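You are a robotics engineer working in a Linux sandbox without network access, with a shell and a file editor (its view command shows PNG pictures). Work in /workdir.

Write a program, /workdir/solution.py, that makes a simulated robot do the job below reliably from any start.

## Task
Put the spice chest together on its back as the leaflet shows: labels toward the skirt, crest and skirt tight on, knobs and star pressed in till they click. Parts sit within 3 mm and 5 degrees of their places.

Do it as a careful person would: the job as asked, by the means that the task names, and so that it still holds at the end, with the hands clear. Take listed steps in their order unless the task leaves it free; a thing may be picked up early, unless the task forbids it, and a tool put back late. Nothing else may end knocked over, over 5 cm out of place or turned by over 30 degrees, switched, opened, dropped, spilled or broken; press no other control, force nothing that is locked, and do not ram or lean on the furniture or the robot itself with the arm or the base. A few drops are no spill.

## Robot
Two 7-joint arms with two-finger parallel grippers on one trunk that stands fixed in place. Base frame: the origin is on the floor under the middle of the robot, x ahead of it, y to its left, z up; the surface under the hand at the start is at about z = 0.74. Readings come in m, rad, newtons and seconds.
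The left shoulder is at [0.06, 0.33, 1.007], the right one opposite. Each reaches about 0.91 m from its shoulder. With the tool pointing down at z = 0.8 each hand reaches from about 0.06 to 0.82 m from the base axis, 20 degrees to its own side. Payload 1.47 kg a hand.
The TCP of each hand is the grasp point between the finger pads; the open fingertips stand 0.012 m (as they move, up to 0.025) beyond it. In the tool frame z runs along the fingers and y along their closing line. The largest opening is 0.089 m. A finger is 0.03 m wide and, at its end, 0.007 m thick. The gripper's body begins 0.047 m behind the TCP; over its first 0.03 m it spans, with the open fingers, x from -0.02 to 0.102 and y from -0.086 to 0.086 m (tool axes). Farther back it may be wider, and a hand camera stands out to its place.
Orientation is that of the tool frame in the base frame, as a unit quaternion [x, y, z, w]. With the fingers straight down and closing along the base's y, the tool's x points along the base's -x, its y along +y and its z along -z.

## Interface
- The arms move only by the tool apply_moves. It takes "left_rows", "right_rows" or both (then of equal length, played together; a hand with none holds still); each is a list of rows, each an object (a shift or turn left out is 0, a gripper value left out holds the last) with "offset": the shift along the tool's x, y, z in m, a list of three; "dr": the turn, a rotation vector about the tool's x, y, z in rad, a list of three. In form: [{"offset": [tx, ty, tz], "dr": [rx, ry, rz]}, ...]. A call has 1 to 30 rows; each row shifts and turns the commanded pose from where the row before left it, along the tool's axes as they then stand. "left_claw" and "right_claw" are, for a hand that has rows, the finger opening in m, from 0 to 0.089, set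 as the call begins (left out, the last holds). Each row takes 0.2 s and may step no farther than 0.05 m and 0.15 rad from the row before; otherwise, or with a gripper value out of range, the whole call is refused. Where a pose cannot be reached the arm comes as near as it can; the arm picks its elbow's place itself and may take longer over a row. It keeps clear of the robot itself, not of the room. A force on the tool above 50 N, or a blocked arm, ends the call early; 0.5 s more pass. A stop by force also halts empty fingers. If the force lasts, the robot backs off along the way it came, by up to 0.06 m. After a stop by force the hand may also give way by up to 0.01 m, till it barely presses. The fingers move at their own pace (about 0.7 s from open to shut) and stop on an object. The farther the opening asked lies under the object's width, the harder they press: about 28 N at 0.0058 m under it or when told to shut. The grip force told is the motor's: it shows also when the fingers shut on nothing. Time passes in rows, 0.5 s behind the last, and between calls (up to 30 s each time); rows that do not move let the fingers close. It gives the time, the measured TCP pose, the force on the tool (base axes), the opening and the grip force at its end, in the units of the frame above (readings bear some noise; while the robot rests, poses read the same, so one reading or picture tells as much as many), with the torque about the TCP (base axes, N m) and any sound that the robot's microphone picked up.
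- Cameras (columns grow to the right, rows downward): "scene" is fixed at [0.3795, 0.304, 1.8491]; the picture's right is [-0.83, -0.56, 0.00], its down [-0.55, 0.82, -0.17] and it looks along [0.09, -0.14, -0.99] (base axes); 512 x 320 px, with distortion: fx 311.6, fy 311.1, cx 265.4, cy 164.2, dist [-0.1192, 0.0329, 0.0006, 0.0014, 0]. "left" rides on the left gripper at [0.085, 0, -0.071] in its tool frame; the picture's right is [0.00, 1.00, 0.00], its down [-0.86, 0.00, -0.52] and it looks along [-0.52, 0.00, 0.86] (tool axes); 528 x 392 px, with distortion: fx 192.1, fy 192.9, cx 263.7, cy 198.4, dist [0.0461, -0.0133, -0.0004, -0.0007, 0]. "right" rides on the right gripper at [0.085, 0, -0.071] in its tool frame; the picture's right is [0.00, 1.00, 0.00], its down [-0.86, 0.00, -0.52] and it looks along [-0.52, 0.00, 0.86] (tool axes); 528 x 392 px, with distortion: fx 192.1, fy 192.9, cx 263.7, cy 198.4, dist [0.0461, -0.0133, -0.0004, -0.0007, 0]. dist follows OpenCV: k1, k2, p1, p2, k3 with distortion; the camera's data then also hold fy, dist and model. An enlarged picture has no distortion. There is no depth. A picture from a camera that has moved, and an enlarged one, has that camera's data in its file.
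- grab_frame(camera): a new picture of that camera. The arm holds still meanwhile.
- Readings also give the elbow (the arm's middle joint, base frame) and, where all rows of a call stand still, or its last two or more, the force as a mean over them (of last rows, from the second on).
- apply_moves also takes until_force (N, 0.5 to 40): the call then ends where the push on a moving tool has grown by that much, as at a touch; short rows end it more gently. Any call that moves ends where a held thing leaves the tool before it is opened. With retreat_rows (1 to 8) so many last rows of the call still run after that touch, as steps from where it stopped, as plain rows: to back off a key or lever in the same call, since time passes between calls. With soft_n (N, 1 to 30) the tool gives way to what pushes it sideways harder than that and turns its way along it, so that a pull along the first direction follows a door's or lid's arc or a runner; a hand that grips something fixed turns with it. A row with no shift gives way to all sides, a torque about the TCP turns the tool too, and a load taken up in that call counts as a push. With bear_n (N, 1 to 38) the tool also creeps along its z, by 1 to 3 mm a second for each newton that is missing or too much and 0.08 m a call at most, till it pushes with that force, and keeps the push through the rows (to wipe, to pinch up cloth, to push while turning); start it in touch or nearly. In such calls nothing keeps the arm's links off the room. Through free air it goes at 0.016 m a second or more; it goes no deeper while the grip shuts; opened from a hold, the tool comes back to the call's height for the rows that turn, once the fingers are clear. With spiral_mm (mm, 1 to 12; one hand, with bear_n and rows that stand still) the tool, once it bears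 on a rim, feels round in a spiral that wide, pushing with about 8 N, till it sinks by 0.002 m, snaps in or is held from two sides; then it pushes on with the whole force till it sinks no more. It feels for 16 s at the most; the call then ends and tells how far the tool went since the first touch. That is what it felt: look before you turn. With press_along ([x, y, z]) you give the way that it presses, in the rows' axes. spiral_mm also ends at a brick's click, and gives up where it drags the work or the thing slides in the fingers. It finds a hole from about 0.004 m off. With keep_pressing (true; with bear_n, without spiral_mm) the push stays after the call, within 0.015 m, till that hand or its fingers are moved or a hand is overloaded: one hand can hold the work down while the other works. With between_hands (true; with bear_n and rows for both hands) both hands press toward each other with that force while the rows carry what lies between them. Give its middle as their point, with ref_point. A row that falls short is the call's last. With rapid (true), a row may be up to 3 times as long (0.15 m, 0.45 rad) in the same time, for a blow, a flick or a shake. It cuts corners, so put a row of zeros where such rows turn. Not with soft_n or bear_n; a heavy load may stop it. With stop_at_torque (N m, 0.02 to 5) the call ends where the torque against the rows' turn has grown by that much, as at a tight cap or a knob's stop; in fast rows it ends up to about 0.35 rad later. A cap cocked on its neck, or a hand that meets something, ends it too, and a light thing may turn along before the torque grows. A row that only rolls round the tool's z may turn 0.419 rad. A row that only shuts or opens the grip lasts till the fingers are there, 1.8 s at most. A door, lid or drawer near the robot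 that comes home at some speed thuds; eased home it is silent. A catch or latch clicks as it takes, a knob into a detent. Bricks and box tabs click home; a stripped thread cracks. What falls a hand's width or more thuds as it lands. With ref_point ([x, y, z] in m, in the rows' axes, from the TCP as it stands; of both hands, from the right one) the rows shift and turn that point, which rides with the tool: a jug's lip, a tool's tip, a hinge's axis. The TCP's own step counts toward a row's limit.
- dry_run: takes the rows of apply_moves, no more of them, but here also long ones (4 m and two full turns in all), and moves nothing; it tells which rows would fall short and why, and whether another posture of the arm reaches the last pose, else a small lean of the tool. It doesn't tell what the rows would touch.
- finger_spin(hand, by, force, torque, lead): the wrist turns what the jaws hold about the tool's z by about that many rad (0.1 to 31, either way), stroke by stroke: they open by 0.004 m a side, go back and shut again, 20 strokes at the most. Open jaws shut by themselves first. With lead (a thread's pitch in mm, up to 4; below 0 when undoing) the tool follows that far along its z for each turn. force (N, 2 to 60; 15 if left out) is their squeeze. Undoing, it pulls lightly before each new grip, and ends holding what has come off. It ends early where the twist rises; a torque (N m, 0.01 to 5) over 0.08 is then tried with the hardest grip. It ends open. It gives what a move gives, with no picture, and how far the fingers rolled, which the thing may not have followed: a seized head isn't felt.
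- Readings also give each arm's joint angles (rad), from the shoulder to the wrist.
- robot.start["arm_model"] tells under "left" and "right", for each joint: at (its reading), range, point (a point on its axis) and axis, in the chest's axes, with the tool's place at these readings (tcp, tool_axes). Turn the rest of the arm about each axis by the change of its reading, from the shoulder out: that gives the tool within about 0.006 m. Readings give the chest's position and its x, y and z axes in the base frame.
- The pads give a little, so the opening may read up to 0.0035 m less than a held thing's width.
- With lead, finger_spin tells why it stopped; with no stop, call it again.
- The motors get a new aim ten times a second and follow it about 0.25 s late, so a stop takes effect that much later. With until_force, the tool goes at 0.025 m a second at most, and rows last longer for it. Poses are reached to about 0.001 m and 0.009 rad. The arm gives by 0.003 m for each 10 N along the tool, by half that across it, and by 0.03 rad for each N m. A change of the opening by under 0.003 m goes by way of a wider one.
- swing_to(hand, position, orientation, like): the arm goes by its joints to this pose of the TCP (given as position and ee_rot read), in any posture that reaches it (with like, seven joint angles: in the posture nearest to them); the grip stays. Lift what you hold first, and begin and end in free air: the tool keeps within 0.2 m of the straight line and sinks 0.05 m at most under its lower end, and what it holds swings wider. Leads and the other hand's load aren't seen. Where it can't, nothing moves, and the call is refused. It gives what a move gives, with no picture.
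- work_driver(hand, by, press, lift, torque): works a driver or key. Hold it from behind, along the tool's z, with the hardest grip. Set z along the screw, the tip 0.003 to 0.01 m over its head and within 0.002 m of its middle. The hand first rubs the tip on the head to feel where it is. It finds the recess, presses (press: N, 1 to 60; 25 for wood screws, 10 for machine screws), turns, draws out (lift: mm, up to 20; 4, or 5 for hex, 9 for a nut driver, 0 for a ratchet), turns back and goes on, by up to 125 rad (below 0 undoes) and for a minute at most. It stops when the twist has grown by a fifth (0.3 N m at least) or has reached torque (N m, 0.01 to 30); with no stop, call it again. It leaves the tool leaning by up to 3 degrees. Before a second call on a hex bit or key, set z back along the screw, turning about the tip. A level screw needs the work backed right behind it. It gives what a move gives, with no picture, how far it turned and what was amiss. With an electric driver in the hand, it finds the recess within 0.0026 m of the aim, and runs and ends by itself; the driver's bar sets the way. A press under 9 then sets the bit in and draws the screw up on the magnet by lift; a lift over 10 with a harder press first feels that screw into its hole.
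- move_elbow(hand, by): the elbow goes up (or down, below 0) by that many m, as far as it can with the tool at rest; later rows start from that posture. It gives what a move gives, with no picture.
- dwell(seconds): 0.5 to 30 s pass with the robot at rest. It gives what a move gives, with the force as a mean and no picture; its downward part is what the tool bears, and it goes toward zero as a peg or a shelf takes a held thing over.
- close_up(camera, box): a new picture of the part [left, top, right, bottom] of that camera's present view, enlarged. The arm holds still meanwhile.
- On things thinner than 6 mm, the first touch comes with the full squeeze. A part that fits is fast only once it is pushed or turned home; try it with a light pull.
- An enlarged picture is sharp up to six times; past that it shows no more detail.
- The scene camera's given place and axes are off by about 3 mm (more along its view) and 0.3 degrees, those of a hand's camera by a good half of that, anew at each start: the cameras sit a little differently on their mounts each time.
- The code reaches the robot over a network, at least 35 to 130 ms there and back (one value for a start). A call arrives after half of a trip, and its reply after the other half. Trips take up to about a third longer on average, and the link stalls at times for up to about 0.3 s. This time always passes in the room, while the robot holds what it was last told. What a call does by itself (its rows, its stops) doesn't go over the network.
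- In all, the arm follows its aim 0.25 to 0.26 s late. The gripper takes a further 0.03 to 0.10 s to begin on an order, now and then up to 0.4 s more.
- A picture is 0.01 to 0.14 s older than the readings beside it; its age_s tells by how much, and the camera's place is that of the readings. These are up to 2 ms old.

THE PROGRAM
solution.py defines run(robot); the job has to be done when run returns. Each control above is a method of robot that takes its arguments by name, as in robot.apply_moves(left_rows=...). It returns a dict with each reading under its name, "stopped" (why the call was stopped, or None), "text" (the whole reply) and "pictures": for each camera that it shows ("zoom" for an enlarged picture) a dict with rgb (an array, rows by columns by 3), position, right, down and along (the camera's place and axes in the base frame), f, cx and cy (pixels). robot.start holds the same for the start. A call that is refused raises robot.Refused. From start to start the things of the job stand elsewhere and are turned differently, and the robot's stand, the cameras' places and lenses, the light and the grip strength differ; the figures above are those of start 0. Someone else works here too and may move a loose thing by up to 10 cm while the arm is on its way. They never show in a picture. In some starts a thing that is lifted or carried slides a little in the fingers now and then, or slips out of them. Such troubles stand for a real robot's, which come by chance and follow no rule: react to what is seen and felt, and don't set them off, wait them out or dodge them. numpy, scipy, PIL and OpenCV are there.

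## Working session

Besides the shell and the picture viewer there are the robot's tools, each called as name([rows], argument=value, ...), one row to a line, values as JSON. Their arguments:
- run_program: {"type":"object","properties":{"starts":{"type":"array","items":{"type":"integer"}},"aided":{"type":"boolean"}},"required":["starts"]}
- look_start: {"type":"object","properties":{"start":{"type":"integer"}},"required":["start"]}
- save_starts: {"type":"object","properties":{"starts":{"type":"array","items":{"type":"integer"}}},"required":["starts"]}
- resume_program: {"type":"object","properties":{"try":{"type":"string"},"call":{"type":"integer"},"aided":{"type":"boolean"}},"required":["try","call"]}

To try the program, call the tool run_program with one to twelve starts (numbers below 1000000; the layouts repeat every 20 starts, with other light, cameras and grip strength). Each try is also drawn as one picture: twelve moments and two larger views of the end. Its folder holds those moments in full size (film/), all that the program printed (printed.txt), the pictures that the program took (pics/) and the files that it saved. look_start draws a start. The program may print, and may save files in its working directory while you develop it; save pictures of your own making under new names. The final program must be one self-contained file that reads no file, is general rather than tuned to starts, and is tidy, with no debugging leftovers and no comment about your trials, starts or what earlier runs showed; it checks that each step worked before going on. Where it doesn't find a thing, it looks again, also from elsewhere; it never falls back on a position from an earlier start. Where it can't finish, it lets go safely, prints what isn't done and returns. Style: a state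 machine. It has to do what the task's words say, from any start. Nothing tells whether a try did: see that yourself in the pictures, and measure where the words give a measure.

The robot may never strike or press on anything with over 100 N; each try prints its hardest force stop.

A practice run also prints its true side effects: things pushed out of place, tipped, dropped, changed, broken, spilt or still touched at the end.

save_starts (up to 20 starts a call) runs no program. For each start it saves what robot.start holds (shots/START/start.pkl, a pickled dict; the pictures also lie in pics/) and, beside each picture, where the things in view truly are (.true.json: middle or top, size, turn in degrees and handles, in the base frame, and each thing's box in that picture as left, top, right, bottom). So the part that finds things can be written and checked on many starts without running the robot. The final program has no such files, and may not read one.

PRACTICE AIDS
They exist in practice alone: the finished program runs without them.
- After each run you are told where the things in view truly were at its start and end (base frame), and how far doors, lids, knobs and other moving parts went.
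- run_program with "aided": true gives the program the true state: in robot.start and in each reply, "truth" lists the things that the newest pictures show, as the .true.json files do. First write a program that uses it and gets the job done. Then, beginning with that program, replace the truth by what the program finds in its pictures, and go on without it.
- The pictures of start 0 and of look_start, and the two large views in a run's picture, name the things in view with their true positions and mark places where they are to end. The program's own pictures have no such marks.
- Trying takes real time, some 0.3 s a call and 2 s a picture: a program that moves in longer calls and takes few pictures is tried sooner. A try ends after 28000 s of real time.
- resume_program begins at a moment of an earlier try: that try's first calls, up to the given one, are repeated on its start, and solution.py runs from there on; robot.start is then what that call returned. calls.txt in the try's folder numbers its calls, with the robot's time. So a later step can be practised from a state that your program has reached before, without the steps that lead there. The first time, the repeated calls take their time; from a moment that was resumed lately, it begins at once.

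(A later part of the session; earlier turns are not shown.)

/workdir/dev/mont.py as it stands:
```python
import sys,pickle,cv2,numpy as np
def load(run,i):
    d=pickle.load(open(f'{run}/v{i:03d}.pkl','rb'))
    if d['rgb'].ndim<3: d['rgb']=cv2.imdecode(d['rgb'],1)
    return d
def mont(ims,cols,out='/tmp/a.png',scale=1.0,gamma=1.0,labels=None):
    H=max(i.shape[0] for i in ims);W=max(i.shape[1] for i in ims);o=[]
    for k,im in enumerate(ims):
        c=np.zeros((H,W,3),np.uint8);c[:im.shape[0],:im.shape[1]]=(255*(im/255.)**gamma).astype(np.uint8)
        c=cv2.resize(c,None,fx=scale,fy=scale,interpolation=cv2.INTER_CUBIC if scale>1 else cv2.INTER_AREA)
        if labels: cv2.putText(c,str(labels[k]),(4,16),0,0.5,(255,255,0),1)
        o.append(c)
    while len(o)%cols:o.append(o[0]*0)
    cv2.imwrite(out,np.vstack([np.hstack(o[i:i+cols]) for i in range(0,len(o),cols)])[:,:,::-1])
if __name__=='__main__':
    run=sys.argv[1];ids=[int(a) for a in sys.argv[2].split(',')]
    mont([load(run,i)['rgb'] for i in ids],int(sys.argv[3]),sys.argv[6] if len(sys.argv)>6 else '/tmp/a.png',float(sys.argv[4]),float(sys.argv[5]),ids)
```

```bash
cd /workdir && sed -n 1,290p src/80_job.py
```

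```text
# ---------------------------------------------------------------------------------------------
# The job
# ---------------------------------------------------------------------------------------------

class State(enum.Enum):
    """Each state is handled by the method of Job that has its name, which returns the next state."""
    SURVEY = 'look over the whole table'
    SEARCH = 'look round one place'
    CHOOSE = 'decide what comes next'
    APPROACH = 'go over a part and look at it'
    GRIP = 'grip it and lift it'
    CARRY = 'take it over its next place and look at both'
    PLACE = 'put it in or down, and let go'
    CHECK = 'see that it is where it should be'
    PRESS = 'press it home from above'
    PUSH = 'push a board onto the case'
    INSPECT = 'look over the finished chest'
    RECOVER = 'get clear after a setback'
    STOP = 'let go and stand clear'


class Job:
    """The state machine."""

    PATIENCE = 14       # setbacks with one part before the job is given up
    MOST_STEPS = 500    # the whole job takes about 150
    TIGHT = 2.2 * MM    # a board whose gap looks narrower than this is on

    def __init__(self, robot):
        self.rig, self.scene = Rig(robot), Scene()
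        self.pilot, self.planner = Pilot(self.rig, self.scene), Planner(self.scene, self.rig.arms)
        scene = self.scene
        self.steps = [[scene.long], scene.shorts, scene.boards, scene.drawers, [scene.star], scene.knobs]
        self.done, self.pressed = set(), set()
        self.setbacks, self.moves = collections.Counter(), collections.Counter()
        self.surveys = self.looks = 0
        self.squared_up = False
        self.part, self.goals, self.must_stop, self.stance = None, [], False, None
        self.focus = None       # where to search

    def run(self):
        state = State.SURVEY
        for _ in range(self.MOST_STEPS):
            if state is State.STOP:
                break
            try:
                state = getattr(self, state.name.lower())()
            except (Setback, self.rig.robot.Refused) as setback:
                state = self.note(setback, State.RECOVER)
        self.stop()

    def note(self, setback, state):
        """Counts a setback; goes on with that state unless there were too many."""
        print(f'{self.part.name if self.part else "table"}: {setback}')
        self.setbacks[self.part] += 1
        return state if self.setbacks[self.part] <= self.PATIENCE else State.STOP

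    # Where the parts belong

    def board_seat(self, board):
        return turn(Z, 0 if board is self.scene.crest else np.pi) @ shift(y=CASE_SIDE)

    def board_offset(self, board):
        """How a board lies off its seat: along the case, away from it, and turned."""
        return untwist(inverse(self.scene.case.frame @ self.board_seat(board)) @ board.frame)[[0, 1, 5]]

    def lined_up(self, board):
        if board.frame is None:
            return False
        along, gap, angle = self.board_offset(board)
        return abs(along) < 12 * MM and -6 * MM < gap < 65 * MM and abs(angle) < 8 * DEG

    def is_on(self, board, play):
        return self.lined_up(board) and self.board_offset(board)[1] < play

    def seats(self, part):
        """The free spots in which a part may end."""
        scene = self.scene
        if part in scene.boards:
            return [Spot(self.board_seat(part) @ shift(y=gap), scene.case, cost=5 * (gap - BOARD_GAPS[0]))
                    for gap in BOARD_GAPS]
        if part is scene.star:
            seat = Spot(shift(0, 28.5 * MM, BOARD_THICKNESS - PEG), scene.crest, PEG, 4 * MM, open_side=Y)
            return [seat] if scene.crest in self.done else []
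        if part in scene.knobs:
            return [Spot(shift(0, 4 * MM, DRAWER_HEIGHT - PEG), drawer, PEG, 4 * MM) for drawer in scene.drawers
                    if drawer in self.done and drawer.guests in ([], [part])]
        if part in scene.drawers:
            row, column = divmod(scene.drawers.index(part), 3)
            locals_, drop = [shift((column - 1) * CELL_X, (1 - 2 * row) * CELL_Y)], 27 * MM
        elif part in scene.shorts:
            taken = [other.local[0, 3] for other in scene.shorts if other in self.done]
            locals_ = [shift(x) @ turn(Z, np.pi / 2) for x in (-GROOVE, GROOVE) if all(x * t < 0 for t in taken)]
            drop = 27 * MM
        else:
            locals_, drop = [np.eye(4)], 0
        return [Spot(raised(local, CASE_FLOOR), scene.case, CASE_TOP - CASE_FLOOR, drop) for local in locals_]

    # Finding things

    def survey(self):
        scene, views = self.scene, []
        for arm in self.rig.lookers:
            own = self.pilot.survey(arm, self.surveys)
            if not self.surveys:
                calibrate(arm.lens, own)
            views += own
        if not self.surveys:
            scene.explore(views, [arm.lens for arm in self.rig.arms])
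        else:
            scene.review(views)
        self.surveys += 1
        self.adopt(views)
        return self.resume()

    def search(self):
        known = self.scene.standing()
        views = self.pilot.look_round(np.r_[self.focus[:2], TABLE + 0.02])
        self.scene.review(views, self.focus + np.array([[-0.17], [0.17]]))
        self.adopt(views)
        wanted = known + [self.scene.case] + [self.part] * (self.part is not None)
        return State.SURVEY if any(thing.frame is None for thing in wanted) else self.resume()

    def adopt(self, views):
        """The part that was last handled may be in its place after all."""
        part = self.part
        if part is None or part is self.scene.case or part.host or part.held:
            return
        found = part.frame
        for spot in self.seats(part):
            if spot.depth and spot.host.frame is not None:
                part.put(spot.local, spot.host)
                near = found is not None and lean(found) < 0.2 and norm(found[:2, 3] - part.frame[:2, 3]) < 7 * MM
                if near or self.proud(part, views) is not None:
                    return
        part.put(found)

    def resume(self):
        if self.rig.holder is None:
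            return State.CHOOSE
        self.orient()
        if any(goal.host and goal.host.frame is None for goal in self.goals):
            return self.note('its place is not to be seen', State.SURVEY)
        return State.CARRY

    def lost(self, thing, why):
        """Forgets where a thing is, to search round where it was."""
        self.focus = thing.middle
        self.done.discard(thing)
        self.pressed.discard(thing)
        thing.put(None)
        return self.note(why, State.SEARCH)

    def misses(self, thing, views):
        """Notes the exact pose of a thing, and with the case that of its boards. Returns a state if it isn't there."""
        scene, before = self.scene, thing.frame
        riders = [board for board in scene.boards if thing is scene.case and self.is_on(board, 2 * self.TIGHT)]
        if not scene.confirm(thing, views):
            self.focus = thing.middle
            return self.note(f'the {thing.name} is not where it was', State.SEARCH)
        for board in riders:
            board.put(thing.frame @ inverse(before) @ board.frame)
            fit = scene.refit(board, views, least=0.5)
            if fit and fit.merit > CONVINCING:
                board.put(fit.frame)
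        return None

    # Deciding

    def choose(self):
        scene = self.scene
        self.part, self.looks = None, 0
        if scene.case.frame is None or scene.long.frame is None:
            return self.note('the case or the long divider is not to be seen', State.SURVEY)
        self.orient()
        self.done -= {board for board in scene.boards if not self.is_on(board, 1.5 * self.TIGHT)}
        if 'pop' in self.rig.sounds:
            self.done -= set(scene.pegs)
            self.pressed -= set(scene.pegs)
        self.rig.sounds.clear()
        if self.case_is_free and (state := self.make_room()):
            return state
        self.reserve(scene.case.frame)
        for step in self.steps:
            parts = [part for part in step if part not in self.done]
            if parts:
                return self.begin(parts)
        return State.INSPECT

    @property
    def case_is_free(self):
        """Whether the case can still be lifted, and either side of it be taken for the top."""
        return not any(map(self.lined_up, self.scene.boards)) and not self.done & set(self.scene.drawers)

    def orient(self):
        """The case looks the same both ways round; a board that is on it tells which side is the top."""
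        if self.scene.case.frame is not None and not self.scene.case.held and self.case_is_free:
            self.scene.case.turn_round()
            if self.case_is_free:
                self.scene.case.turn_round()

    def reserve(self, site):
        gaps = {board: 0 if board in self.done else BOARD_GAPS[-1] for board in self.scene.boards}
        zones = [CASE_ZONE] + [zone for board, gap in gaps.items() for zone in self.planner.lane(board, gap)]
        self.planner.reserved = [(site, zone) for zone in zones]

    def make_room(self):
        """Sees to it that the case lies with room for both boards. Returns None once it does."""
        case = self.scene.case
        sites, staying = self.planner.sites()
        if self.moves[case] >= 4:
            sites, staying = sites[staying], staying[staying]
        for site, stays in zip(sites[:40:4], staying[:40:4]):
            if stays:
                if apart(site, case.frame)[1] > 1:
                    case.turn_round()
                return None
            self.reserve(site)
            blockers = [thing for thing, blocks in self.planner.blockers(site, [CASE_ZONE]).items() if blocks]
            if self.move_aside(blockers):
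                return State.APPROACH
            if not blockers and self.take_on(case, [Spot(site)]):
                return State.APPROACH
        return None

    def begin(self, parts):
        """Takes on one of the parts of a step or, if none can be moved, something that is in the way."""
        scene = self.scene
        known = sorted((part for part in parts if part.frame is not None), key=lambda part: norm(part.middle - scene.case.middle))
        for self.part in known:
            if self.part.host not in (None, *scene.fixtures):
                return State.PRESS
        in_the_way = []
        for part in known:
            if part in scene.boards:
                blocking = self.planner.blockers(scene.case.frame, self.planner.lane(part), scene.boards if self.lined_up(part) else [part])
                in_the_way += [thing for thing in blocking if blocking[thing]]
                if self.lined_up(part):
                    self.part = part
                    return State.PUSH
                if any(blocking.values()):
                    continue
            if self.take_on(part, self.seats(part)):
                return State.APPROACH
        if self.move_aside(in_the_way):
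            return State.APPROACH
        for part in known:
            middle, reach = np.r_[part.middle[:2], TABLE], (part.shape.radius + 0.04) / MM
            site, zone = pose(middle), ((-reach, -reach, -9), (reach, reach, 99))
            self.planner.reserved.append((site, zone))
            near = self.planner.blockers(site, [zone], [part, *self.done])
            if self.move_aside([thing for thing in near if near[thing]]):
                return State.APPROACH
        self.part = (known or parts)[0]
        if not known:
            return self.note('it is not to be seen', State.SURVEY)
        self.focus = self.part.middle
        return self.note('there is no way to move it', State.SEARCH)

    def move_aside(self, things):
        """Takes on one of the things, to put it down out of the way. None is moved about for ever."""
        return any(self.take_on(thing, self.seats(thing), must_stop=True) for thing in things if self.moves[thing] < 3)

    def take_on(self, part, goals, must_stop=False):
        """Makes a part the one to be moved next, if there is a way."""
        self.part, self.goals, self.must_stop = part, goals, must_stop
        return self.plan()

    def plan(self):
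        self.stance = self.planner.plan(self.part, self.goals, self.must_stop)
        return self.stance is not None

    # Moving a part

    def hover(self):
        """The pose from which the hand looks before it goes down."""
        stance = self.stance
        if self.part.held:
            return raised(stance.tool, stance.spot.depth + 0.028)
        return raised(stance.tool, self.over_the_top() + 0.025)

    def over_the_top(self):
        """How far the hand has to rise from its grip to have the fingertips above the part."""
        tips = place(self.stance.tool, Hand.at(self.stance.grip.width).finger_points)
        return self.part.corners[:, 2].max() - tips[:, 2].min()

    def in_position(self, arm):
        distance, angle = apart(self.hover(), arm.aim)
```

```bash
cd /workdir && sed -n 290,570p src/80_job.py
```

```text
        distance, angle = apart(self.hover(), arm.aim)
        return self.stance.arm is arm and distance < 0.02 and angle < 0.35

    def look_again(self, state):
        """The picture has changed the plan: the hand goes where the new one begins."""
        self.looks += 1
        return state if self.looks % 4 else self.note('the plan keeps changing', state)

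    def approach(self):
        scene, part, arm = self.scene, self.part, self.stance.arm
        self.pilot.travel(arm, self.hover(), self.stance.opening)
        view = arm.look(part.root.corners + np.array([[[-0.015]], [[0.015]]]))
        if part.host:
            if state := self.misses(part.root, [view]):
                return state
            with part.by_itself():
                fit = scene.refit(part, [view])
            if not (fit and fit.good):
                return self.lost(part, 'it is not where it was')
            part.put(inverse(part.host.frame) @ fit.frame, part.host)
        elif not scene.identify(part, [view]):
            return self.lost(part, 'it is not where it was')
        if not self.plan():
            return self.note('there is no way to move it as it lies', State.CHOOSE)
        return State.GRIP if self.in_position(arm) else self.look_again(State.APPROACH)

    def grip(self):
        part, stance, arm = self.part, self.stance, self.stance.arm
        above = arm.reachable(raised(stance.tool, self.over_the_top() + 5 * MM))[0]
        blocked = arm.feel([above, stance.tool], 5, claw=stance.opening)
        if not blocked or arm.tool[2, 3] < stance.tool[2, 3] + 2 * MM:
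            arm.grip(0)
        if not arm.feels(stance.grip.width):
            self.planner.shunned[stance.grip, arm] = self.planner.shunned.get((stance.grip, arm), 0) + 0.2
            arm.grip(stance.opening)
            raise Setback('the fingers met something on the way' if blocked else 'the fingers did not close on it')
        miss = (inverse(stance.tool) @ arm.tool)[:3, 3] * (1, 0, 1)
        upward = stance.spot.frame[:3, 2] if part.host else Z
        self.done.discard(part)
        self.pressed.discard(part)
        arm.take(part, Grip(stance.grip.tool @ pose(miss), stance.grip.width))
        arm.glide(pose(0.022 * upward) @ arm.aim, 0.04)
        self.moves[part] += 1
        return State.CARRY if self.moves[part] < 7 else self.note('it has been moved too often', State.CARRY)

    def see_hold(self, arm):
        """Checks that the part is still held, and notes how it sits in the fingers."""
        if not arm.feels(arm.hold.width):
            raise Setback('it is no longer held as it was')
        fit = self.scene.fit_in_hand(self.part, arm.look(self.part.corners + np.array([[[-0.01]], [[0.01]]])), arm.tool)
        if fit.good:
            arm.take(self.part, Grip(inverse(fit.frame) @ arm.tool, arm.hold.width))

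    def carry(self):
        arm = self.rig.holder
        if not self.plan():
            self.must_stop = not self.must_stop
            raise Setback('there is no way to put it down')
        self.pilot.travel(arm, self.hover())
        self.see_hold(arm)
        host = self.stance.spot.host
        if host and (state := self.misses(host.root, [arm.look()])):
            return state
        if not self.plan():
            raise Setback('there is no way to put it down')
        return State.PLACE if self.in_position(arm) else self.look_again(State.CARRY)

    def place(self):
        part, stance, arm, spot = self.part, self.stance, self.stance.arm, self.stance.spot
        self.rig.sounds.clear()
        self.must_stop = True       # should it not go in, it is put down and gripped anew
        if spot.depth:
            self.insert(arm, stance)
        else:
            arm.feel([raised(stance.tool, 0.015), raised(stance.tool, stance.lift - 1.5 * MM)], 4)
            if arm.tool[2, 3] > stance.tool[2, 3] + 8 * MM:
                raise Setback('it met something on the way down')
        arm.grip(stance.opening)
        arm.take(None, None)
        part.put(*((spot.local @ stance.twin, spot.host) if spot.depth else (spot.frame @ stance.twin,)))
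        arm.rise(self.over_the_top() - stance.lift + 0.03)
        return State.CHECK

    def insert(self, arm, stance):
        """Lowers the held part into its host, as far as the fingers can go with it."""
        spot, snug, racking = stance.spot, self.part in self.scene.dividers, stance.spot.host is self.scene.rack

        def lower(heights, force, speed=0.025):
            """Goes down to these heights over the spot, or till it meets that force; tells the height reached."""
            if arm.feel(raised(stance.tool, np.array(heights)), force, speed):
                arm.aim = raised(stance.tool, arm.tool[2, 3] - stance.tool[2, 3])
            return arm.tool[2, 3] - stance.tool[2, 3]

        leeway = 9 * MM if snug else 4.5 * MM
        met = lower([spot.depth + 12 * MM, spot.depth + 1.5 * MM], 5) > spot.depth + leeway + 2 * MM
        if met and not (racking or self.clicked):
            raise Setback('it met something above its place')
        if snug and not racking:
            arm.rock(spot.frame[:3, :3], 2.2 * MM, 7 * MM)
            lower([spot.depth - 12 * MM], 5, 0.012)
            if abs(arm.torque @ arm.tool[:3, 1]) > 0.14:
                raise Setback('one end is caught on the rim')
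            self.see_host(arm)
        force, speed = 12 if racking else 9 if snug else 5, 0.025 if spot.depth > PEG else 0.008
        for size in (1.5 * MM, 2.5 * MM, 2.5 * MM, None):
            if self.clicked or lower([stance.lift or -1 * MM], force, speed) < stance.lift + leeway or self.clicked:
                break
            if size is None:
                raise Setback('it does not go in')
            arm.rock(spot.frame[:3, :3], size, 3 * MM)
        if not (snug or self.clicked):
            self.see_host(arm)

    def see_host(self, arm):
        """Makes sure that the host is still under the hand."""
        root = self.stance.spot.host.root
        fit = self.scene.refit(root, [arm.look()])
        if fit and fit.merit < 0.6 and not self.clicked:
            raise Setback(f'the {root.name} is not under it')

    def check(self):
        scene, part, views = self.scene, self.part, [self.rig.active.look()]
        if part.host is None:
            if part in scene.boards:
                scene.confirm(scene.case, views)
            return State.CHOOSE if scene.identify(part, views) else self.lost(part, 'it did not stay where it was put')
        if state := self.misses(part.root, views):
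            return state
        if not self.clicked:
            proud = self.proud(part, views)
            if proud is None:
                proud = self.proud(part, self.pilot.look_round(part.middle, 0.18))
            if proud is None:
                return self.lost(part, 'it is not in its place')
            if part.host in scene.fixtures:
                return State.CHOOSE
            if part not in self.pressed and (proud > 3 * MM or part in scene.pegs):
                return State.PRESS
        self.done.add(part)
        return State.CHOOSE

    def proud(self, part, views):
        """How far a part stands above its seat; None if it isn't in it, or is turned in it."""
        with part.by_itself():
            fit = self.scene.refit(part, views, slack=SEATED)
        if not (fit and fit.good):
            return None
        offset = untwist(inverse(part.frame) @ fit.frame)
        turned = abs(offset[5]) > 4 * DEG and part not in self.scene.knobs
        return None if norm(offset[:2]) > 3.5 * MM or turned else offset[2]

    @property
    def clicked(self):
        """Whether the part in hand is a peg that has been heard to take."""
        return self.part in self.scene.pegs and bool(self.rig.sounds) and self.rig.sounds[-1] != 'pop'

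    def press(self):
        scene, part = self.scene, self.part
        tilts = np.radians(either_way(0, 15, 30, 45))
        touches = product(shift(z=part.kind.shape.corners[:, 2].max()), round_the_clock(12), DOWN,
                          turn(Y, tilts) @ shift(x=14 * MM * np.sign(tilts), z=-fingertip(0)))
        ways = part.frame @ shift(z=np.array([0.005, 0.03])) @ touches[:, None]
        arm, way = Surroundings(scene).best_way(self.rig.arms, ways)
        touch = inverse(part.frame) @ raised(way[0], -0.005)
        self.pilot.travel(arm, way[1], 0)
        if state := self.misses(part.root, [arm.look()]):
            return state
        home = part.frame @ touch
        arm.feel(raised(home, 0.012), 3)
        for force in (5, 10):
            arm.feel(raised(home, -0.012), force, 0.012)
            if self.clicked:
                break
        height = arm.tool[2, 3] - home[2, 3]
        arm.rise(0.035 - height)
        arm.grip(Arm.WIDEST / 2)
        if abs(height) > 3 * MM and not self.clicked:
            return self.note('it did not go home', State.CHECK)
        self.pressed.add(part)
        return State.CHECK

    def push(self):
        scene, board = self.scene, self.part

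        def ways():
            along, gap, _ = self.board_offset(board)
            behind = board.kind.grips[0].width + np.array([gap + 24 * MM, gap + 24 * MM, 10.5 * MM])
            points = shift(along * np.array([1, 1, 0.5]), behind, fingertip(0) + np.array([0.045, 3.5 * MM, 3.5 * MM]))
            return scene.case.frame @ self.board_seat(board) @ points @ (turn(Z, [[np.pi / 2], [-np.pi / 2]]) @ DOWN)

        arm, way = Surroundings(scene, [board]).best_way(self.rig.arms, ways())
        if state := self.see_board(arm):
            return state
        if not self.lined_up(board):
            return self.note('it no longer lies before its place', State.CHOOSE)
        way = min(ways(), key=lambda other: apart(other[0], way[0])[1])
        self.pilot.travel(arm, way[0])
        if arm.feel(way[1], 5) and arm.tool[2, 3] > way[1, 2, 3] + 3 * MM:
            raise Setback('the fingers met something behind it')
        arm.feel(way[2], 14)
        back = pose(8 * MM * unit(way[1, :3, 3] - way[2, :3, 3])) @ arm.aim
        arm.glide([back, raised(back, 0.03)], 0.06)
        board.put(scene.case.frame @ self.board_seat(board))
        if state := self.see_board(arm):
            return state
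        along, gap, angle = self.board_offset(board)
        if abs(along) > 2.5 * MM or gap > self.TIGHT or abs(angle) > 1.5 * DEG:
            return self.note('it is not tight on', State.CHOOSE)
        self.done.add(board)
        return State.CHOOSE

    def see_board(self, arm):
        """Looks at case and board from over their joint. Returns the next state if one of them is gone."""
        case, board = self.scene.case, self.part
        joint = case.frame @ self.board_seat(board)
        tools = joint @ shift(0, 0.01, 0.145) @ turn(Z, np.radians([0, 45, 90, 135, 180])) @ DOWN
        self.pilot.travel(arm, Surroundings(self.scene).best_way([arm], tools[:, None])[1][0], 0)
        view = arm.look(np.r_[case.corners, board.corners])
        return self.misses(case, [view]) or self.misses(board, [view])

    # The end

    def inspect(self):
        scene = self.scene
        if not self.squared_up:
            self.squared_up = True
            self.done -= set(scene.boards)
            return State.CHOOSE
        views = self.pilot.look_round(scene.case.middle, 0.22)
        for thing in scene.case, *scene.boards:
            if state := self.misses(thing, views):
                return state
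        for self.part in scene.boards:
            if not self.is_on(self.part, self.TIGHT):
                self.done.discard(self.part)
                return self.note('it is no longer tight on', State.CHOOSE)
        for self.part in scene.drawers + scene.pegs:
            if self.proud(self.part, views) is None:
                self.squared_up = False
                return self.lost(self.part, 'it is no longer in its place')
        return State.STOP

    def recover(self):
        arm = self.rig.holder
        if arm and arm.width < arm.hold.width - 5 * MM:
            arm.take(None, None)
            arm.grip(Arm.WIDEST / 2)
            return self.lost(self.part, 'it has slipped out of the fingers')
        for arm in self.rig.arms:
            if arm.tool[2, 3] < TABLE + 0.15:
                arm.rise(0.05)
        if self.part is None or self.part.frame is None:
            return State.SURVEY
        self.focus = self.part.middle
        return State.SEARCH

    def stop(self):
        def trying():
            return contextlib.suppress(Setback, self.rig.robot.Refused)

        if arm := self.rig.holder:
            with trying():
                if self.take_on(arm.load, [], must_stop=True):
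                    self.pilot.travel(arm, self.hover())
            with trying():
                arm.feel(raised(arm.aim, -0.3), 4)
            with trying():
                arm.grip(arm.width + GRIP_ROOM)
            arm.take(None, None)
        for arm in self.rig.arms:
            with trying():
                self.pilot.park(arm)
        undone = [part.name for step in self.steps for part in step if part not in self.done]
        print('Not done: ' + ', '.join(undone) if undone else 'The spice chest is put together.')


def run(robot):
    Job(robot).run()
```

```bash
cd /workdir && cat dev/dbg.py dev/tail.py dev/rp.py dev/lg.sh dev/summ.py; cat /tmp/t7.py /tmp/t8.py; ls runs | tail -14
```

```text
# ---- development instrumentation (not part of the final program)
import pickle as _pk, time as _tm
_LOG=open('log.txt','w'); _T0=_tm.time(); _N=[0,0.0,0]; _J=[None]; _NOW=['']; _TRUTH=[None]
def _f(x):
    if isinstance(x,np.ndarray): return '('+' '.join(f'{v:.1f}' for v in x.ravel())+')'
    return f'{x:.2f}' if isinstance(x,(float,np.floating)) else str(x)
def log(*a): print(f'[{_N[1]:4.0f} c{_N[2]}]',*map(_f,a),file=_LOG,flush=True)
def _show(T): return None if T is None else np.r_[T[:3,3]*1000,np.arctan2(T[1,0],T[0,0])/DEG,lean(T)/DEG]
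def _delta(A,B): return untwist(inverse(A)@B)*np.r_[[1000]*3,[1/DEG]*3]
_call=Rig.call
def _logged(self,control,**k):
    try: r=_call(self,control,**k)
    except self.robot.Refused as e: log('    REFUSED',control,str(e)[:200]); raise
    _N[1]=r['time']; _N[2]+=1
    extra=[l for l in r['text'].split('\n') if l.strip() and not l.startswith(('time','left_','right_','chest','left joints','right joints'))]
    h='left' if 'left_rows' in k or k.get('hand')=='left' else 'right'
    if r['stopped'] or extra or 'until_force' in k or k.get(h+'_claw')==0:
        a=getattr(self,h); st=_J[0].stance
        log('    .',control[:5],h[0],len(k.get(h+'_rows',[])),(r['stopped'] or '')[:70],[e[:110] for e in extra if not r['stopped'] or r['stopped'] not in e] or '','F',a.force,'T',a.torque*10,'w',a.width*1000,
            'off',(a.tool[:3,3]-st.tool[:3,3])*1000 if _NOW[0] not in('press','push') and st and (st.spot.host is None or st.spot.host.frame is not None) else a.tool[:3,3]*1000)
    return r
Rig.call=_logged
def _state():
    S=_J[0].scene; return [(t.local,t.host and S.things.index(t.host),t.held) for t in S.things]
_view=Arm.view
def _saved(self,picture):
    v=_view(self,picture); _N[0]+=1; _N[2]+=1; v.id=_N[0]
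    d=dict(picture); d['rgb']=cv2.imencode('.png',picture['rgb'])[1]; d['cam']=self.side; d['truth']=_TRUTH[0]; d['time']=_N[1]; d['lens']=(self.lens.error,self.lens.table); d['things']=_state()
    d['state']={a.side+k:x for a in self.rig.arms for k,x in (('_grip_width',a.width),('_position',a.tool[:3,3]),('_ee_rot',Rotation.from_matrix(a.tool[:3,:3]).as_quat()))}
    _pk.dump(d,open(f'v{_N[0]:03d}.pkl','wb')); return v
Arm.view=_saved
_refit=Scene.refit; _track=Scene.track; _IN=[0]
def _fitlog(tag,thing,views,f):
    if len(views)<3 or not(f and f.good): log('    '+tag,thing.name,'v',views[-1].id,*(('ok' if f.good else 'BAD',f.outline,f.colour,_delta(thing.frame,f.frame)) if f else ('UNSEEN',)))
def _refit_logged(self,thing,views,frame=None,**k):
    f=_refit(self,thing,views,frame,**k)
    if frame is None and not _IN[0]: _fitlog('fit',thing,views,f)
    return f
def _track_logged(self,thing,views,least=0.06):
    _IN[0]=1; f=_track(self,thing,views,least); _IN[0]=0
    if least<.1 or f and (not f.good or apart(f.frame,thing.frame)[0]>.002): _fitlog('trk',thing,views,f)
    return f
Scene.refit=_refit_logged; Scene.track=_track_logged
_inhand=Scene.fit_in_hand
def _inhand_logged(self,thing,view,tool):
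    f=_inhand(self,thing,view,tool); log('    hand',thing.name,'v',view.id,'ok' if f.good else 'BAD',f.outline,f.colour,_delta(thing.frame,f.frame),'lean',lean(f.frame)/DEG); return f
Scene.fit_in_hand=_inhand_logged
_ident=Scene.identify
def _ident_logged(self,thing,views):
    a=thing.frame; r=_ident(self,thing,views)
    if r and (apart(a,thing.frame)[0]>.004 or apart(a,thing.frame)[1]>.15): log('    now',thing.name,_show(thing.frame))
    return r
Scene.identify=_ident_logged
_review=Scene.review
def _review_logged(self,views,region=EVERYWHERE):
    a=[t.local for t in self.things]; _review(self,views,region)
    for t,b in zip(self.things,a):
        if _J[0].surveys and t.host is None and (b is None or t.local is None or apart(b,t.local)[0]>.004): log('    found',t.name,_show(t.local))
Scene.review=_review_logged
_hunt=Scene.hunt_lost
def _hunt_logged(self,views,region=EVERYWHERE,but=()):
    a=[t for t in self.things if t.host is None and t.local is None and t not in but]; _hunt(self,views,region,but)
    if len(a)>6: log('    first hunt; missing',[t.name for t in a if t.local is None],'tipped',[(t.name,round(lean(t.local)/DEG)) for t in a if t.local is not None and lean(t.local)>.2])
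Scene.hunt_lost=_hunt_logged
_swing=Arm.swing
def _swing_logged(self,target,joints):
    if self.load: log('    loaded swing',joints-self.joints,np.array(apart(self.aim,target))*[1000,57])
    return _swing(self,target,joints)
Arm.swing=_swing_logged
_note=Job.note
def _note_logged(self,setback,state):
    log('SETBACK',self.part and self.part.name,':',setback); self.setbacks[self.part]+=1
    return state if self.setbacks[self.part]<=_PATIENCE and _N[1]<_LIMIT else State.STOP
Job.note=_note_logged; _PATIENCE=6; _LIMIT=1500; _WALL=3000
def _wrap(name):
    f=getattr(Job,name)
    def g(self):
        _J[0]=self; _NOW[0]=name; st=self.stance; t0=_tm.process_time()
        if name in('approach','carry','press','push','search','survey','inspect','recover','stop'): log(name.upper(),self.part and self.part.name)
        if name in('grip','place'): log(name.upper(),self.part.name,st.arm.side[0],'tool',_show(st.tool@DOWN),'lift',st.lift*1000,'open',st.opening*1000,'cost',st.cost,st.spot.host.name if st.spot.host else 'table','GOAL'*(st.spot in self.goals))
        if name!='stop' and (_tm.time()-_T0>_WALL or _N[1]>_LIMIT): log('SETBACK out of time'); return State.STOP
        try: return f(self)
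        finally:
            if _tm.process_time()-t0>6: log('    cpu',name,_tm.process_time()-t0)
            if name in('push','inspect') and self.scene.case.frame is not None: log('    gaps',*[self.board_offset(b)*[1000,1000,57] for b in self.scene.boards if self.lined_up(b)])
            if name=='survey': _pk.dump({'frames':[t.local for t in self.scene.things],'bare':self.scene.bare,'unknown':self.scene.unknown},open(f'scene{self.surveys}.pkl','wb'))
    setattr(Job,name,g)
for _s in State: _wrap(_s.name.lower())
class _Spy:
    """records the truth of aided runs beside the views"""
    def __init__(s,r): s._r=r; s.start=r.start; s.Refused=r.Refused; _pk.dump({k:v for k,v in r.start.items()},open('start.pkl','wb'))
    def __getattr__(s,n):
        f=getattr(s._r,n)
        def g(**k):
            r=f(**k)
            if 'truth' in r and r.get('pictures'): _TRUTH[0]=r['truth']
            return r
        return g
_run=run
def run(robot):
    import traceback
    try: _run(_Spy(robot))
    except Exception: log('CRASH',traceback.format_exc()); print('CRASH, see log')
    log('cpu',_tm.process_time(),'wall',_tm.time()-_T0)
"""job(run, view id): a Job with the scene as believed at that view"""
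import os; os.environ['OMP_NUM_THREADS']='1'
from vt import *
import lib
class R:
    class Refused(Exception): pass
def job(run,ids,done=()):
    S,V=replay(run,ids); r=R(); r.start=pickle.load(open(glob.glob(f'/workdir/runs/{run}')[0]+'/start.pkl','rb'))
    old=lib.Scene; lib.Scene=lambda: S; J=Job(r); lib.Scene=old
    for t in S.things:
        if t.host is not None and t.root in (S.case,S.crest): J.done.add(t)
    for b in S.boards:
        if J.lined_up(b) and J.board_offset(b)[1]<.003: J.done.add(b)
    return J,S,V
def st(s): return s and (s.arm.side,show(s.tool@DOWN),'lift',round(s.lift*1000),'cost',round(s.cost,2))
#!/bin/bash
# lg.sh RUN from,to
sed -n "$2p" /workdir/runs/$1/log.txt | sed 's/stopped in row \([0-9]*\) ([a-z]* hand): the force on the tool changed by as much/STOP\1/; s/     */ /g; s/\. apply/./; s/-0\.0/0/g; s/0\.0\([ )]\)/0\1/g' | cut -c1-${3:-150}
"""summ.py NNN: setbacks and ends of the tries of a run"""
import glob,sys,re
for d in sorted(glob.glob(f'/workdir/runs/{sys.argv[1]}_*'),key=lambda d:int(d.split('start')[1])):
    L=open(d+'/log.txt').read().splitlines(); print('==',d.split('/')[-1],L[-1][:60],open(d+'/printed.txt').read().strip()[-90:])
    for i,l in enumerate(L):
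        if 'SETBACK' in l: print(f'  {i+1}:',l.replace('SETBACK ','')[:150])
        if 'CRASH' in l: print('\n'.join(L[i:i+40][-9:-1]))
import sys; sys.path.insert(0,'/workdir/dev')
from rp import *
J,S,V=job('019_start28',[25]); a=J.rig.left
for y in (.385,.435):
  for dz in (0,.007,.014,.025):
    for pitch in (0,15,-15,30,-30):
        r=np.arange(0,14,.5); T=shift(.804,y,.748+dz)@turn(Y,-r*DEG)@turn(Z,np.pi/2)@pinches((0,0,41),6,0,pitch,15)[0].tool
        g=a.chain.solve(T)[1]; print((y,dz,pitch),r[g.argmax()] if g.any() else None,end='; ')
    print()
print(sorted({tuple(div(n)[:2]) for n in range(20)}))
for run in sorted(glob.glob('/workdir/runs/019_*')):
    L=open(run+'/log.txt').read(); out=[]
    for m in re.finditer(r'trk case v (\d+) ok.*\n(?:.*fit.*\n)*.*PLACE (long|short)',L):
        i=int(m[1]); S,(v,)=replay(run,[i+1]); S0,(w,)=replay(run,[i]); t=[t for t in w.truth if 'case' in t['name']][0]
        e=(inverse(S.case.frame)@np.r_[t['centre'],1])[:3]*1000-(0,0,31)
        held=[x for x in S0.things if x.held][0]; t=min((t for t in w.truth if 'divider' in t['name']),key=lambda t:norm(t['centre']-held.middle))
        e2=(inverse(held.frame)@np.r_[t['centre'],1])[:3]*1000-(0,0,28)
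        out.append(f'{m[2][0]}{e.round(1)}{e2.round(1)}')
    print(run[-2:],(untwist(w.lens.error)*1000).round(1) if out else '',' '.join(out[:3]))
import sys; sys.path.insert(0,'/workdir/dev')
from rp import *
ims=[];L=[]
for run,i in (('019_start18',22),('019_start18',28),('019_start28',35),('019_start27',None),('019_start22',-1),('019_start17',-2)):
    if i is None or i<0:
        ids=re.findall(r'hand (?:long|short) divider v (\d+)',open(f'/workdir/runs/{run}/log.txt').read()); i=int(ids[-i if i else 0])
    S,(v,)=replay(run,[i]); held=[x for x in S.things if x.held][0]
    im=overlay(S,v,1,[held]); raw=big(v); im[:,:230]=raw[:,150:380]; im[:,230:460]=overlay(S,v,1,[held])[:,150:380]; ims.append(im[:,:460]); L.append(f'{run[-2:]} {i}')
mont(ims,3,scale=1.1,labels=L)
018_start13
018_start15
019_start16
019_start17
019_start18
019_start19
019_start21
019_start22
019_start24
019_start25
019_start26
019_start27
019_start28
019_start30
```

```bash
cd /workdir && cat dev/vt.py dev/ov.py dev/rep.py; python dev/summ.py 019
```

```text
from lib import *
import pickle,time,glob,cv2
from mont import load,mont
from shots import start,truth,div
HB={}
def hand_body(w):
    k=round(w,3)
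    if k not in HB: HB[k]=Body(finger_solids(k)+palm_solids())
    return HB[k]
def views_of(run,ids,lens):
    V=[]
    for i in ids:
        d=load(run,i); s=d['state']; rb=[(hand_body(s[h+'_grip_width']),pose(s[h+'_position'],Rotation.from_quat(s[h+'_ee_rot']).as_matrix())) for h in ('left','right')]
        v=View(d,lens[d['cam']]); v.hands=rb; v.truth=d.get('truth'); v.id=i; v.cam=d['cam']; V.append(v)
    return V
def draw(im,view,shape,frame,others=(),col=(255,0,0),k=1):
    p=Sight(view,list(others)).edge_profiles(shape,frame,.002)
    if p is None: return im
    uv,ins=view.project(p.points)
    for (u,v),o in zip(uv,p.outline): cv2.circle(im,(int((u*k+(k-1)/2)*16),int((v*k+(k-1)/2)*16)),14,col if o else (0,255,255),-1,cv2.LINE_AA,4)
    return im
def big(view,k=1,gamma=0.7):
    im=(255*(view.rgb/255.)**gamma).astype(np.uint8)
    return cv2.resize(im,None,fx=k,fy=k,interpolation=cv2.INTER_CUBIC)
PAINT=np.array([(90,140,190),(20,20,20),(220,160,80),(255,0,0),(255,255,0),(0,200,0),(0,0,255),(255,240,200),(120,60,20),(255,255,255),(255,0,255)],np.uint8)
def classes(view):
    a=AGREEMENT[view.bins()][...,:-1]; c=a.argmax(-1); c[a.max(-1)<0.2]=len(PAINT)-1; return PAINT[c]
def learn(lens,V):
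    for h in lens:
        for tol in (0.15,0.08,0.05):
            lens[h].table=np.median(np.concatenate([v.table_tones(lens[h].table,tol) for v in V if v.cam==h]),0)
CREST=[(0,55.5),(5,55),(10,53.7),(20,49),(40,35),(50,29),(60,25),(68,24),(80,26.3),(102.6,31.2)]
SKIRT=[(0,32.7),(5,31.3),(15,24.5),(20,22),(27,21),(40,22.3),(60,26.5),(80,32),(92,34.3),(102.6,35)]
def true_pose(t):
    n=t['name']; T=shift(t['centre'][0],t['centre'][1],TABLE)@turn(Z,t['yaw']*DEG)
    if 'divider' in n: T=raised(T,.008)
    if 'crest' in n: T=T@shift(y=-.0228)
    if 'skirt' in n: T=T@shift(y=-.0125)
    return T

def run_dir(n): return {0:'/workdir/runs/013_start0',14:'/workdir/runs/008_start14'}.get(n,f'/workdir/runs/014_start{n}')
def survey(run):
    import os
    lens={'left':Lens(),'right':Lens()}; V=views_of(run,range(1,11),lens)
    f=run+'/lens.pkl'
    if os.path.exists(f):
        for h,(e,t) in pickle.load(open(f,'rb')).items(): lens[h].error,lens[h].table=e,t
    else:
        for h in lens: calibrate(lens[h],[v for v in V if v.cam==h])
        pickle.dump({h:(l.error,l.table) for h,l in lens.items()},open(f,'wb'))
    return V,lens
def show(T): return np.r_[T[:3,3]*1000,np.arctan2(T[1,0],T[0,0])/DEG,lean(T)/DEG].round(1).tolist()

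def plan_view(S,marks=()):
    """top view: x up, y left"""
    H=S.heights(); im=np.full(H.shape+(3,),40,np.uint8); im[S.bare]=(110,130,150)
    im[...,0]=np.where(S.unknown>TABLE+.01,np.clip(60+(S.unknown-TABLE)*600,0,255),im[...,0])
    m=H>TABLE; im[m]=cv2.applyColorMap(np.uint8(np.clip((H-TABLE)/.09*255,0,255)),cv2.COLORMAP_JET)[m][:,::-1]
    for sh in ((.06,.33),(.06,-.33)):
        r,c=Relief.cells(np.array(sh)); cv2.circle(im,(int(c),int(r)),360,(255,255,255),1)
    for p in marks:
        r,c=Relief.cells(np.array(p)); cv2.circle(im,(int(c),int(r)),3,(255,0,255),-1)
    return np.ascontiguousarray(im[60:500,130:790][::-1,::-1])

def replay(run,ids):
    """Scene as believed at the last of these views, and the views"""
    run=glob.glob(f'/workdir/runs/{run}')[0] if not run.startswith('/') else run
    S=Scene(); d=pickle.load(open(run+'/scene1.pkl','rb')); S.bare,S.unknown=d['bare'],d['unknown']; S.off_table=Relief.inside(Relief.inside(~S.bare)>.03)
    V=[]
    for i in ids:
        d=load(run,i); v=View(d,Lens(*d['lens'])); s=d['state']; v.id=i; v.truth=d['truth']
        v.tools={h:pose(s[h+'_position'],Rotation.from_quat(s[h+'_ee_rot']).as_matrix()) for h in('left','right')}; v.tool=v.tools[d['cam']]
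        v.hands=[(Hand.at(s[h+'_grip_width']),v.tools[h]) for h in('left','right')]; V.append(v)
        v.loads={t:l for t,(l,h,held) in zip(S.things,d['things']) if held}
    for t,(l,h,held) in zip(S.things,d['things']): t.put(l,None if h is None else S.things[h]); t.held=held
    return S,V
def overlay(S,v,k=1,only=None,gamma=.7):
    im=big(v,k,gamma)
    for t in only or [t for t in S.things if t.host is None and t.frame is not None]:
        p=S.sights(t,[v])[0].edge_profiles(t.shape,t.frame,.002)
        if p is not None:
            for (u,w),o in zip(v.project(p.points)[0],p.outline): cv2.circle(im,(int((u*k+(k-1)/2)*16),int((w*k+(k-1)/2)*16)),12,(255,0,0) if o else (0,255,255),-1,cv2.LINE_AA,4)
    return im
"""ov.py RUN ids cols scale [raw]: views with the believed scene drawn in"""
from vt import *
import sys
ims=[];ids=[int(a) for a in sys.argv[2].split(',')]
for i in ids:
    S,(v,)=replay(sys.argv[1],[i]); ims.append(big(v) if len(sys.argv)>5 else overlay(S,v))
mont(ims,int(sys.argv[3]),scale=float(sys.argv[4]),labels=ids)
def edit(name):
    import glob
    return Ed(glob.glob(f'/workdir/src/{name}*.py')[0])
class Ed:
    def __init__(s,p): s.p=p; s.s=open(p).read()
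    def __enter__(s): return s
    def __exit__(s,t,*a):
        if t is None: open(s.p,'w').write(s.s)
    def __call__(s,a,b):
        assert s.s.count(a)==1,(s.s.count(a),a); s.s=s.s.replace(a,b)
    def between(s,a,z,b):
        i=s.s.index(a); j=s.s.index(z,i) if z else len(s.s); s.s=s.s[:i]+b+s.s[j:]
== 019_start16 [ 872 c484] cpu 180.62 wall 1481.45 The spice chest is put together.
== 019_start17 [ 830 c454] cpu 204.36 wall 1445.25 The spice chest is put together.
== 019_start18 [ 333 c156] cpu 57.77 wall 600.20  drawer, blue drawer, cream drawer, brown drawer, star, knob, knob, knob, knob, knob, knob
  11: [  81 c31] crest : the left arm was stopped: stopped in row 3 (left hand): the held thing left the tool; the commanded pose is now the measured one
  13: [  82 c32] crest : it has slipped out of the fingers
  51: [ 169 c81] long divider : one end is caught on the rim
  55: [ 178 c86] long divider : there is no way to put it down
  73: [ 218 c104] long divider : it does not go in
  78: [ 226 c109] long divider : there is no way to put it down
  96: [ 267 c127] long divider : it does not go in
  101: [ 276 c132] long divider : there is no way to put it down
  120: [ 327 c152] long divider : it does not go in
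== 019_start19 [1275 c607] cpu 312.39 wall 2080.31 Not done: knob, knob, knob, knob
  140: [ 308 c166] brown drawer : the left arm was stopped: stopped in row 12 (left hand): the held thing left the tool; the commanded pose is now the measur
  142: [ 310 c167] brown drawer : it has slipped out of the fingers
  153: [ 345 c180] brown drawer : the right arm was stopped: stopped in row 11 (right hand): the held thing left the tool; the commanded pose is now the meas
  155: [ 346 c181] brown drawer : it has slipped out of the fingers
  174: [ 407 c204] brown drawer : the fingers met something on the way
  299: [ 580 c292] cream drawer : the right arm was stopped: stopped in row 5 (right hand): the held thing left the tool; the commanded pose is now the measu
  302: [ 581 c293] cream drawer : it has slipped out of the fingers
  491: [ 899 c426] knob : it does not go in
  560: [1010 c475] knob : it does not go in
  582: [1042 c494] knob : it is not in its place
  617: [1099 c518] knob : it does not go in
  662: [1170 c551] knob : it does not go in
  703: [1229 c581] knob : it does not go in
  731: [1265 c602] knob : it has been moved too often
== 019_start21 [ 800 c450] cpu 163.39 wall 1372.84 The spice chest is put together.
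== 019_start22 [ 918 c496] cpu 208.93 wall 1595.74 The spice chest is put together.
  74: [ 204 c102] skirt : the left arm was stopped: stopped in row 1 (left hand): the held thing left the tool; the commanded pose is now the measured one
  76: [ 205 c103] skirt : it has slipped out of the fingers
  201: [ 439 c234] brown drawer : the right arm was stopped: stopped in row 8 (right hand): the held thing left the tool; the commanded pose is now the measu
  203: [ 440 c235] brown drawer : it has slipped out of the fingers
== 019_start24 [ 840 c440] cpu 175.62 wall 1416.94 The spice chest is put together.
  7: [  82 c28] green drawer : it is not where it was
== 019_start25 [ 804 c450] cpu 168.71 wall 1418.21 The spice chest is put together.
== 019_start26 [ 156 c66] cpu 62.26 wall 372.26  drawer, blue drawer, cream drawer, brown drawer, star, knob, knob, knob, knob, knob, knob
  13: [  90 c33] long divider : the left arm was stopped: stopped in row 21 (left hand): the held thing left the tool; the commanded pose is now the measure
  15: [  92 c34] long divider : it has slipped out of the fingers
  30: [ 124 c52] long divider : there is no way to move it
  34: [ 132 c56] long divider : there is no way to move it
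  37: [ 138 c59] long divider : there is no way to move it
  40: [ 145 c62] long divider : there is no way to move it
  43: [ 152 c65] long divider : there is no way to move it
== 019_start27 [ 924 c520] cpu 200.97 wall 1558.11 The spice chest is put together.
  133: [ 314 c172] crest : the fingers met something behind it
  206: [ 426 c238] green drawer : the right arm was stopped: stopped in row 3 (right hand): the held thing left the tool; the commanded pose is now the measu
  208: [ 428 c239] green drawer : it has slipped out of the fingers
  278: [ 548 c308] brown drawer : it does not go in
== 019_start28 [1293 c647] cpu 386.25 wall 2029.93 The spice chest is put together.
  53: [ 174 c84] long divider : the left arm was stopped: stopped in row 3 (left hand): the held thing left the tool; the commanded pose is now the measured
  55: [ 176 c85] long divider : it has slipped out of the fingers
  66: [ 200 c98] long divider : the left arm was stopped: stopped in row 2 (left hand): the held thing left the tool; the commanded pose is now the measured
  68: [ 201 c99] long divider : it has slipped out of the fingers
  79: [ 225 c112] long divider : the left arm was stopped: stopped in row 2 (left hand): the held thing left the tool; the commanded pose is now the measure
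  81: [ 226 c113] long divider : it has slipped out of the fingers
  313: [ 648 c359] cream drawer : the right arm was stopped: stopped in row 11 (right hand): the held thing left the tool; the commanded pose is now the meas
  315: [ 649 c360] cream drawer : it has slipped out of the fingers
== 019_start30 [1031 c555] cpu 205.95 wall 1844.63 Not done: knob, knob, knob, knob, knob
  208: [ 433 c237] red drawer : the right arm was stopped: stopped in row 6 (right hand): the held thing left the tool; the commanded pose is now the measure
  210: [ 434 c238] red drawer : it has slipped out of the fingers
  296: [ 598 c333] knob : it does not go in
  346: [ 687 c381] knob : it does not go in
  378: [ 748 c413] knob : it does not go in
  412: [ 818 c447] knob : it does not go in
  446: [ 884 c481] knob : it does not go in
  480: [ 954 c515] knob : it does not go in
  500: [ 990 c536] knob : it has been moved too often
  515: [1018 c548] knob : it does not go in
```

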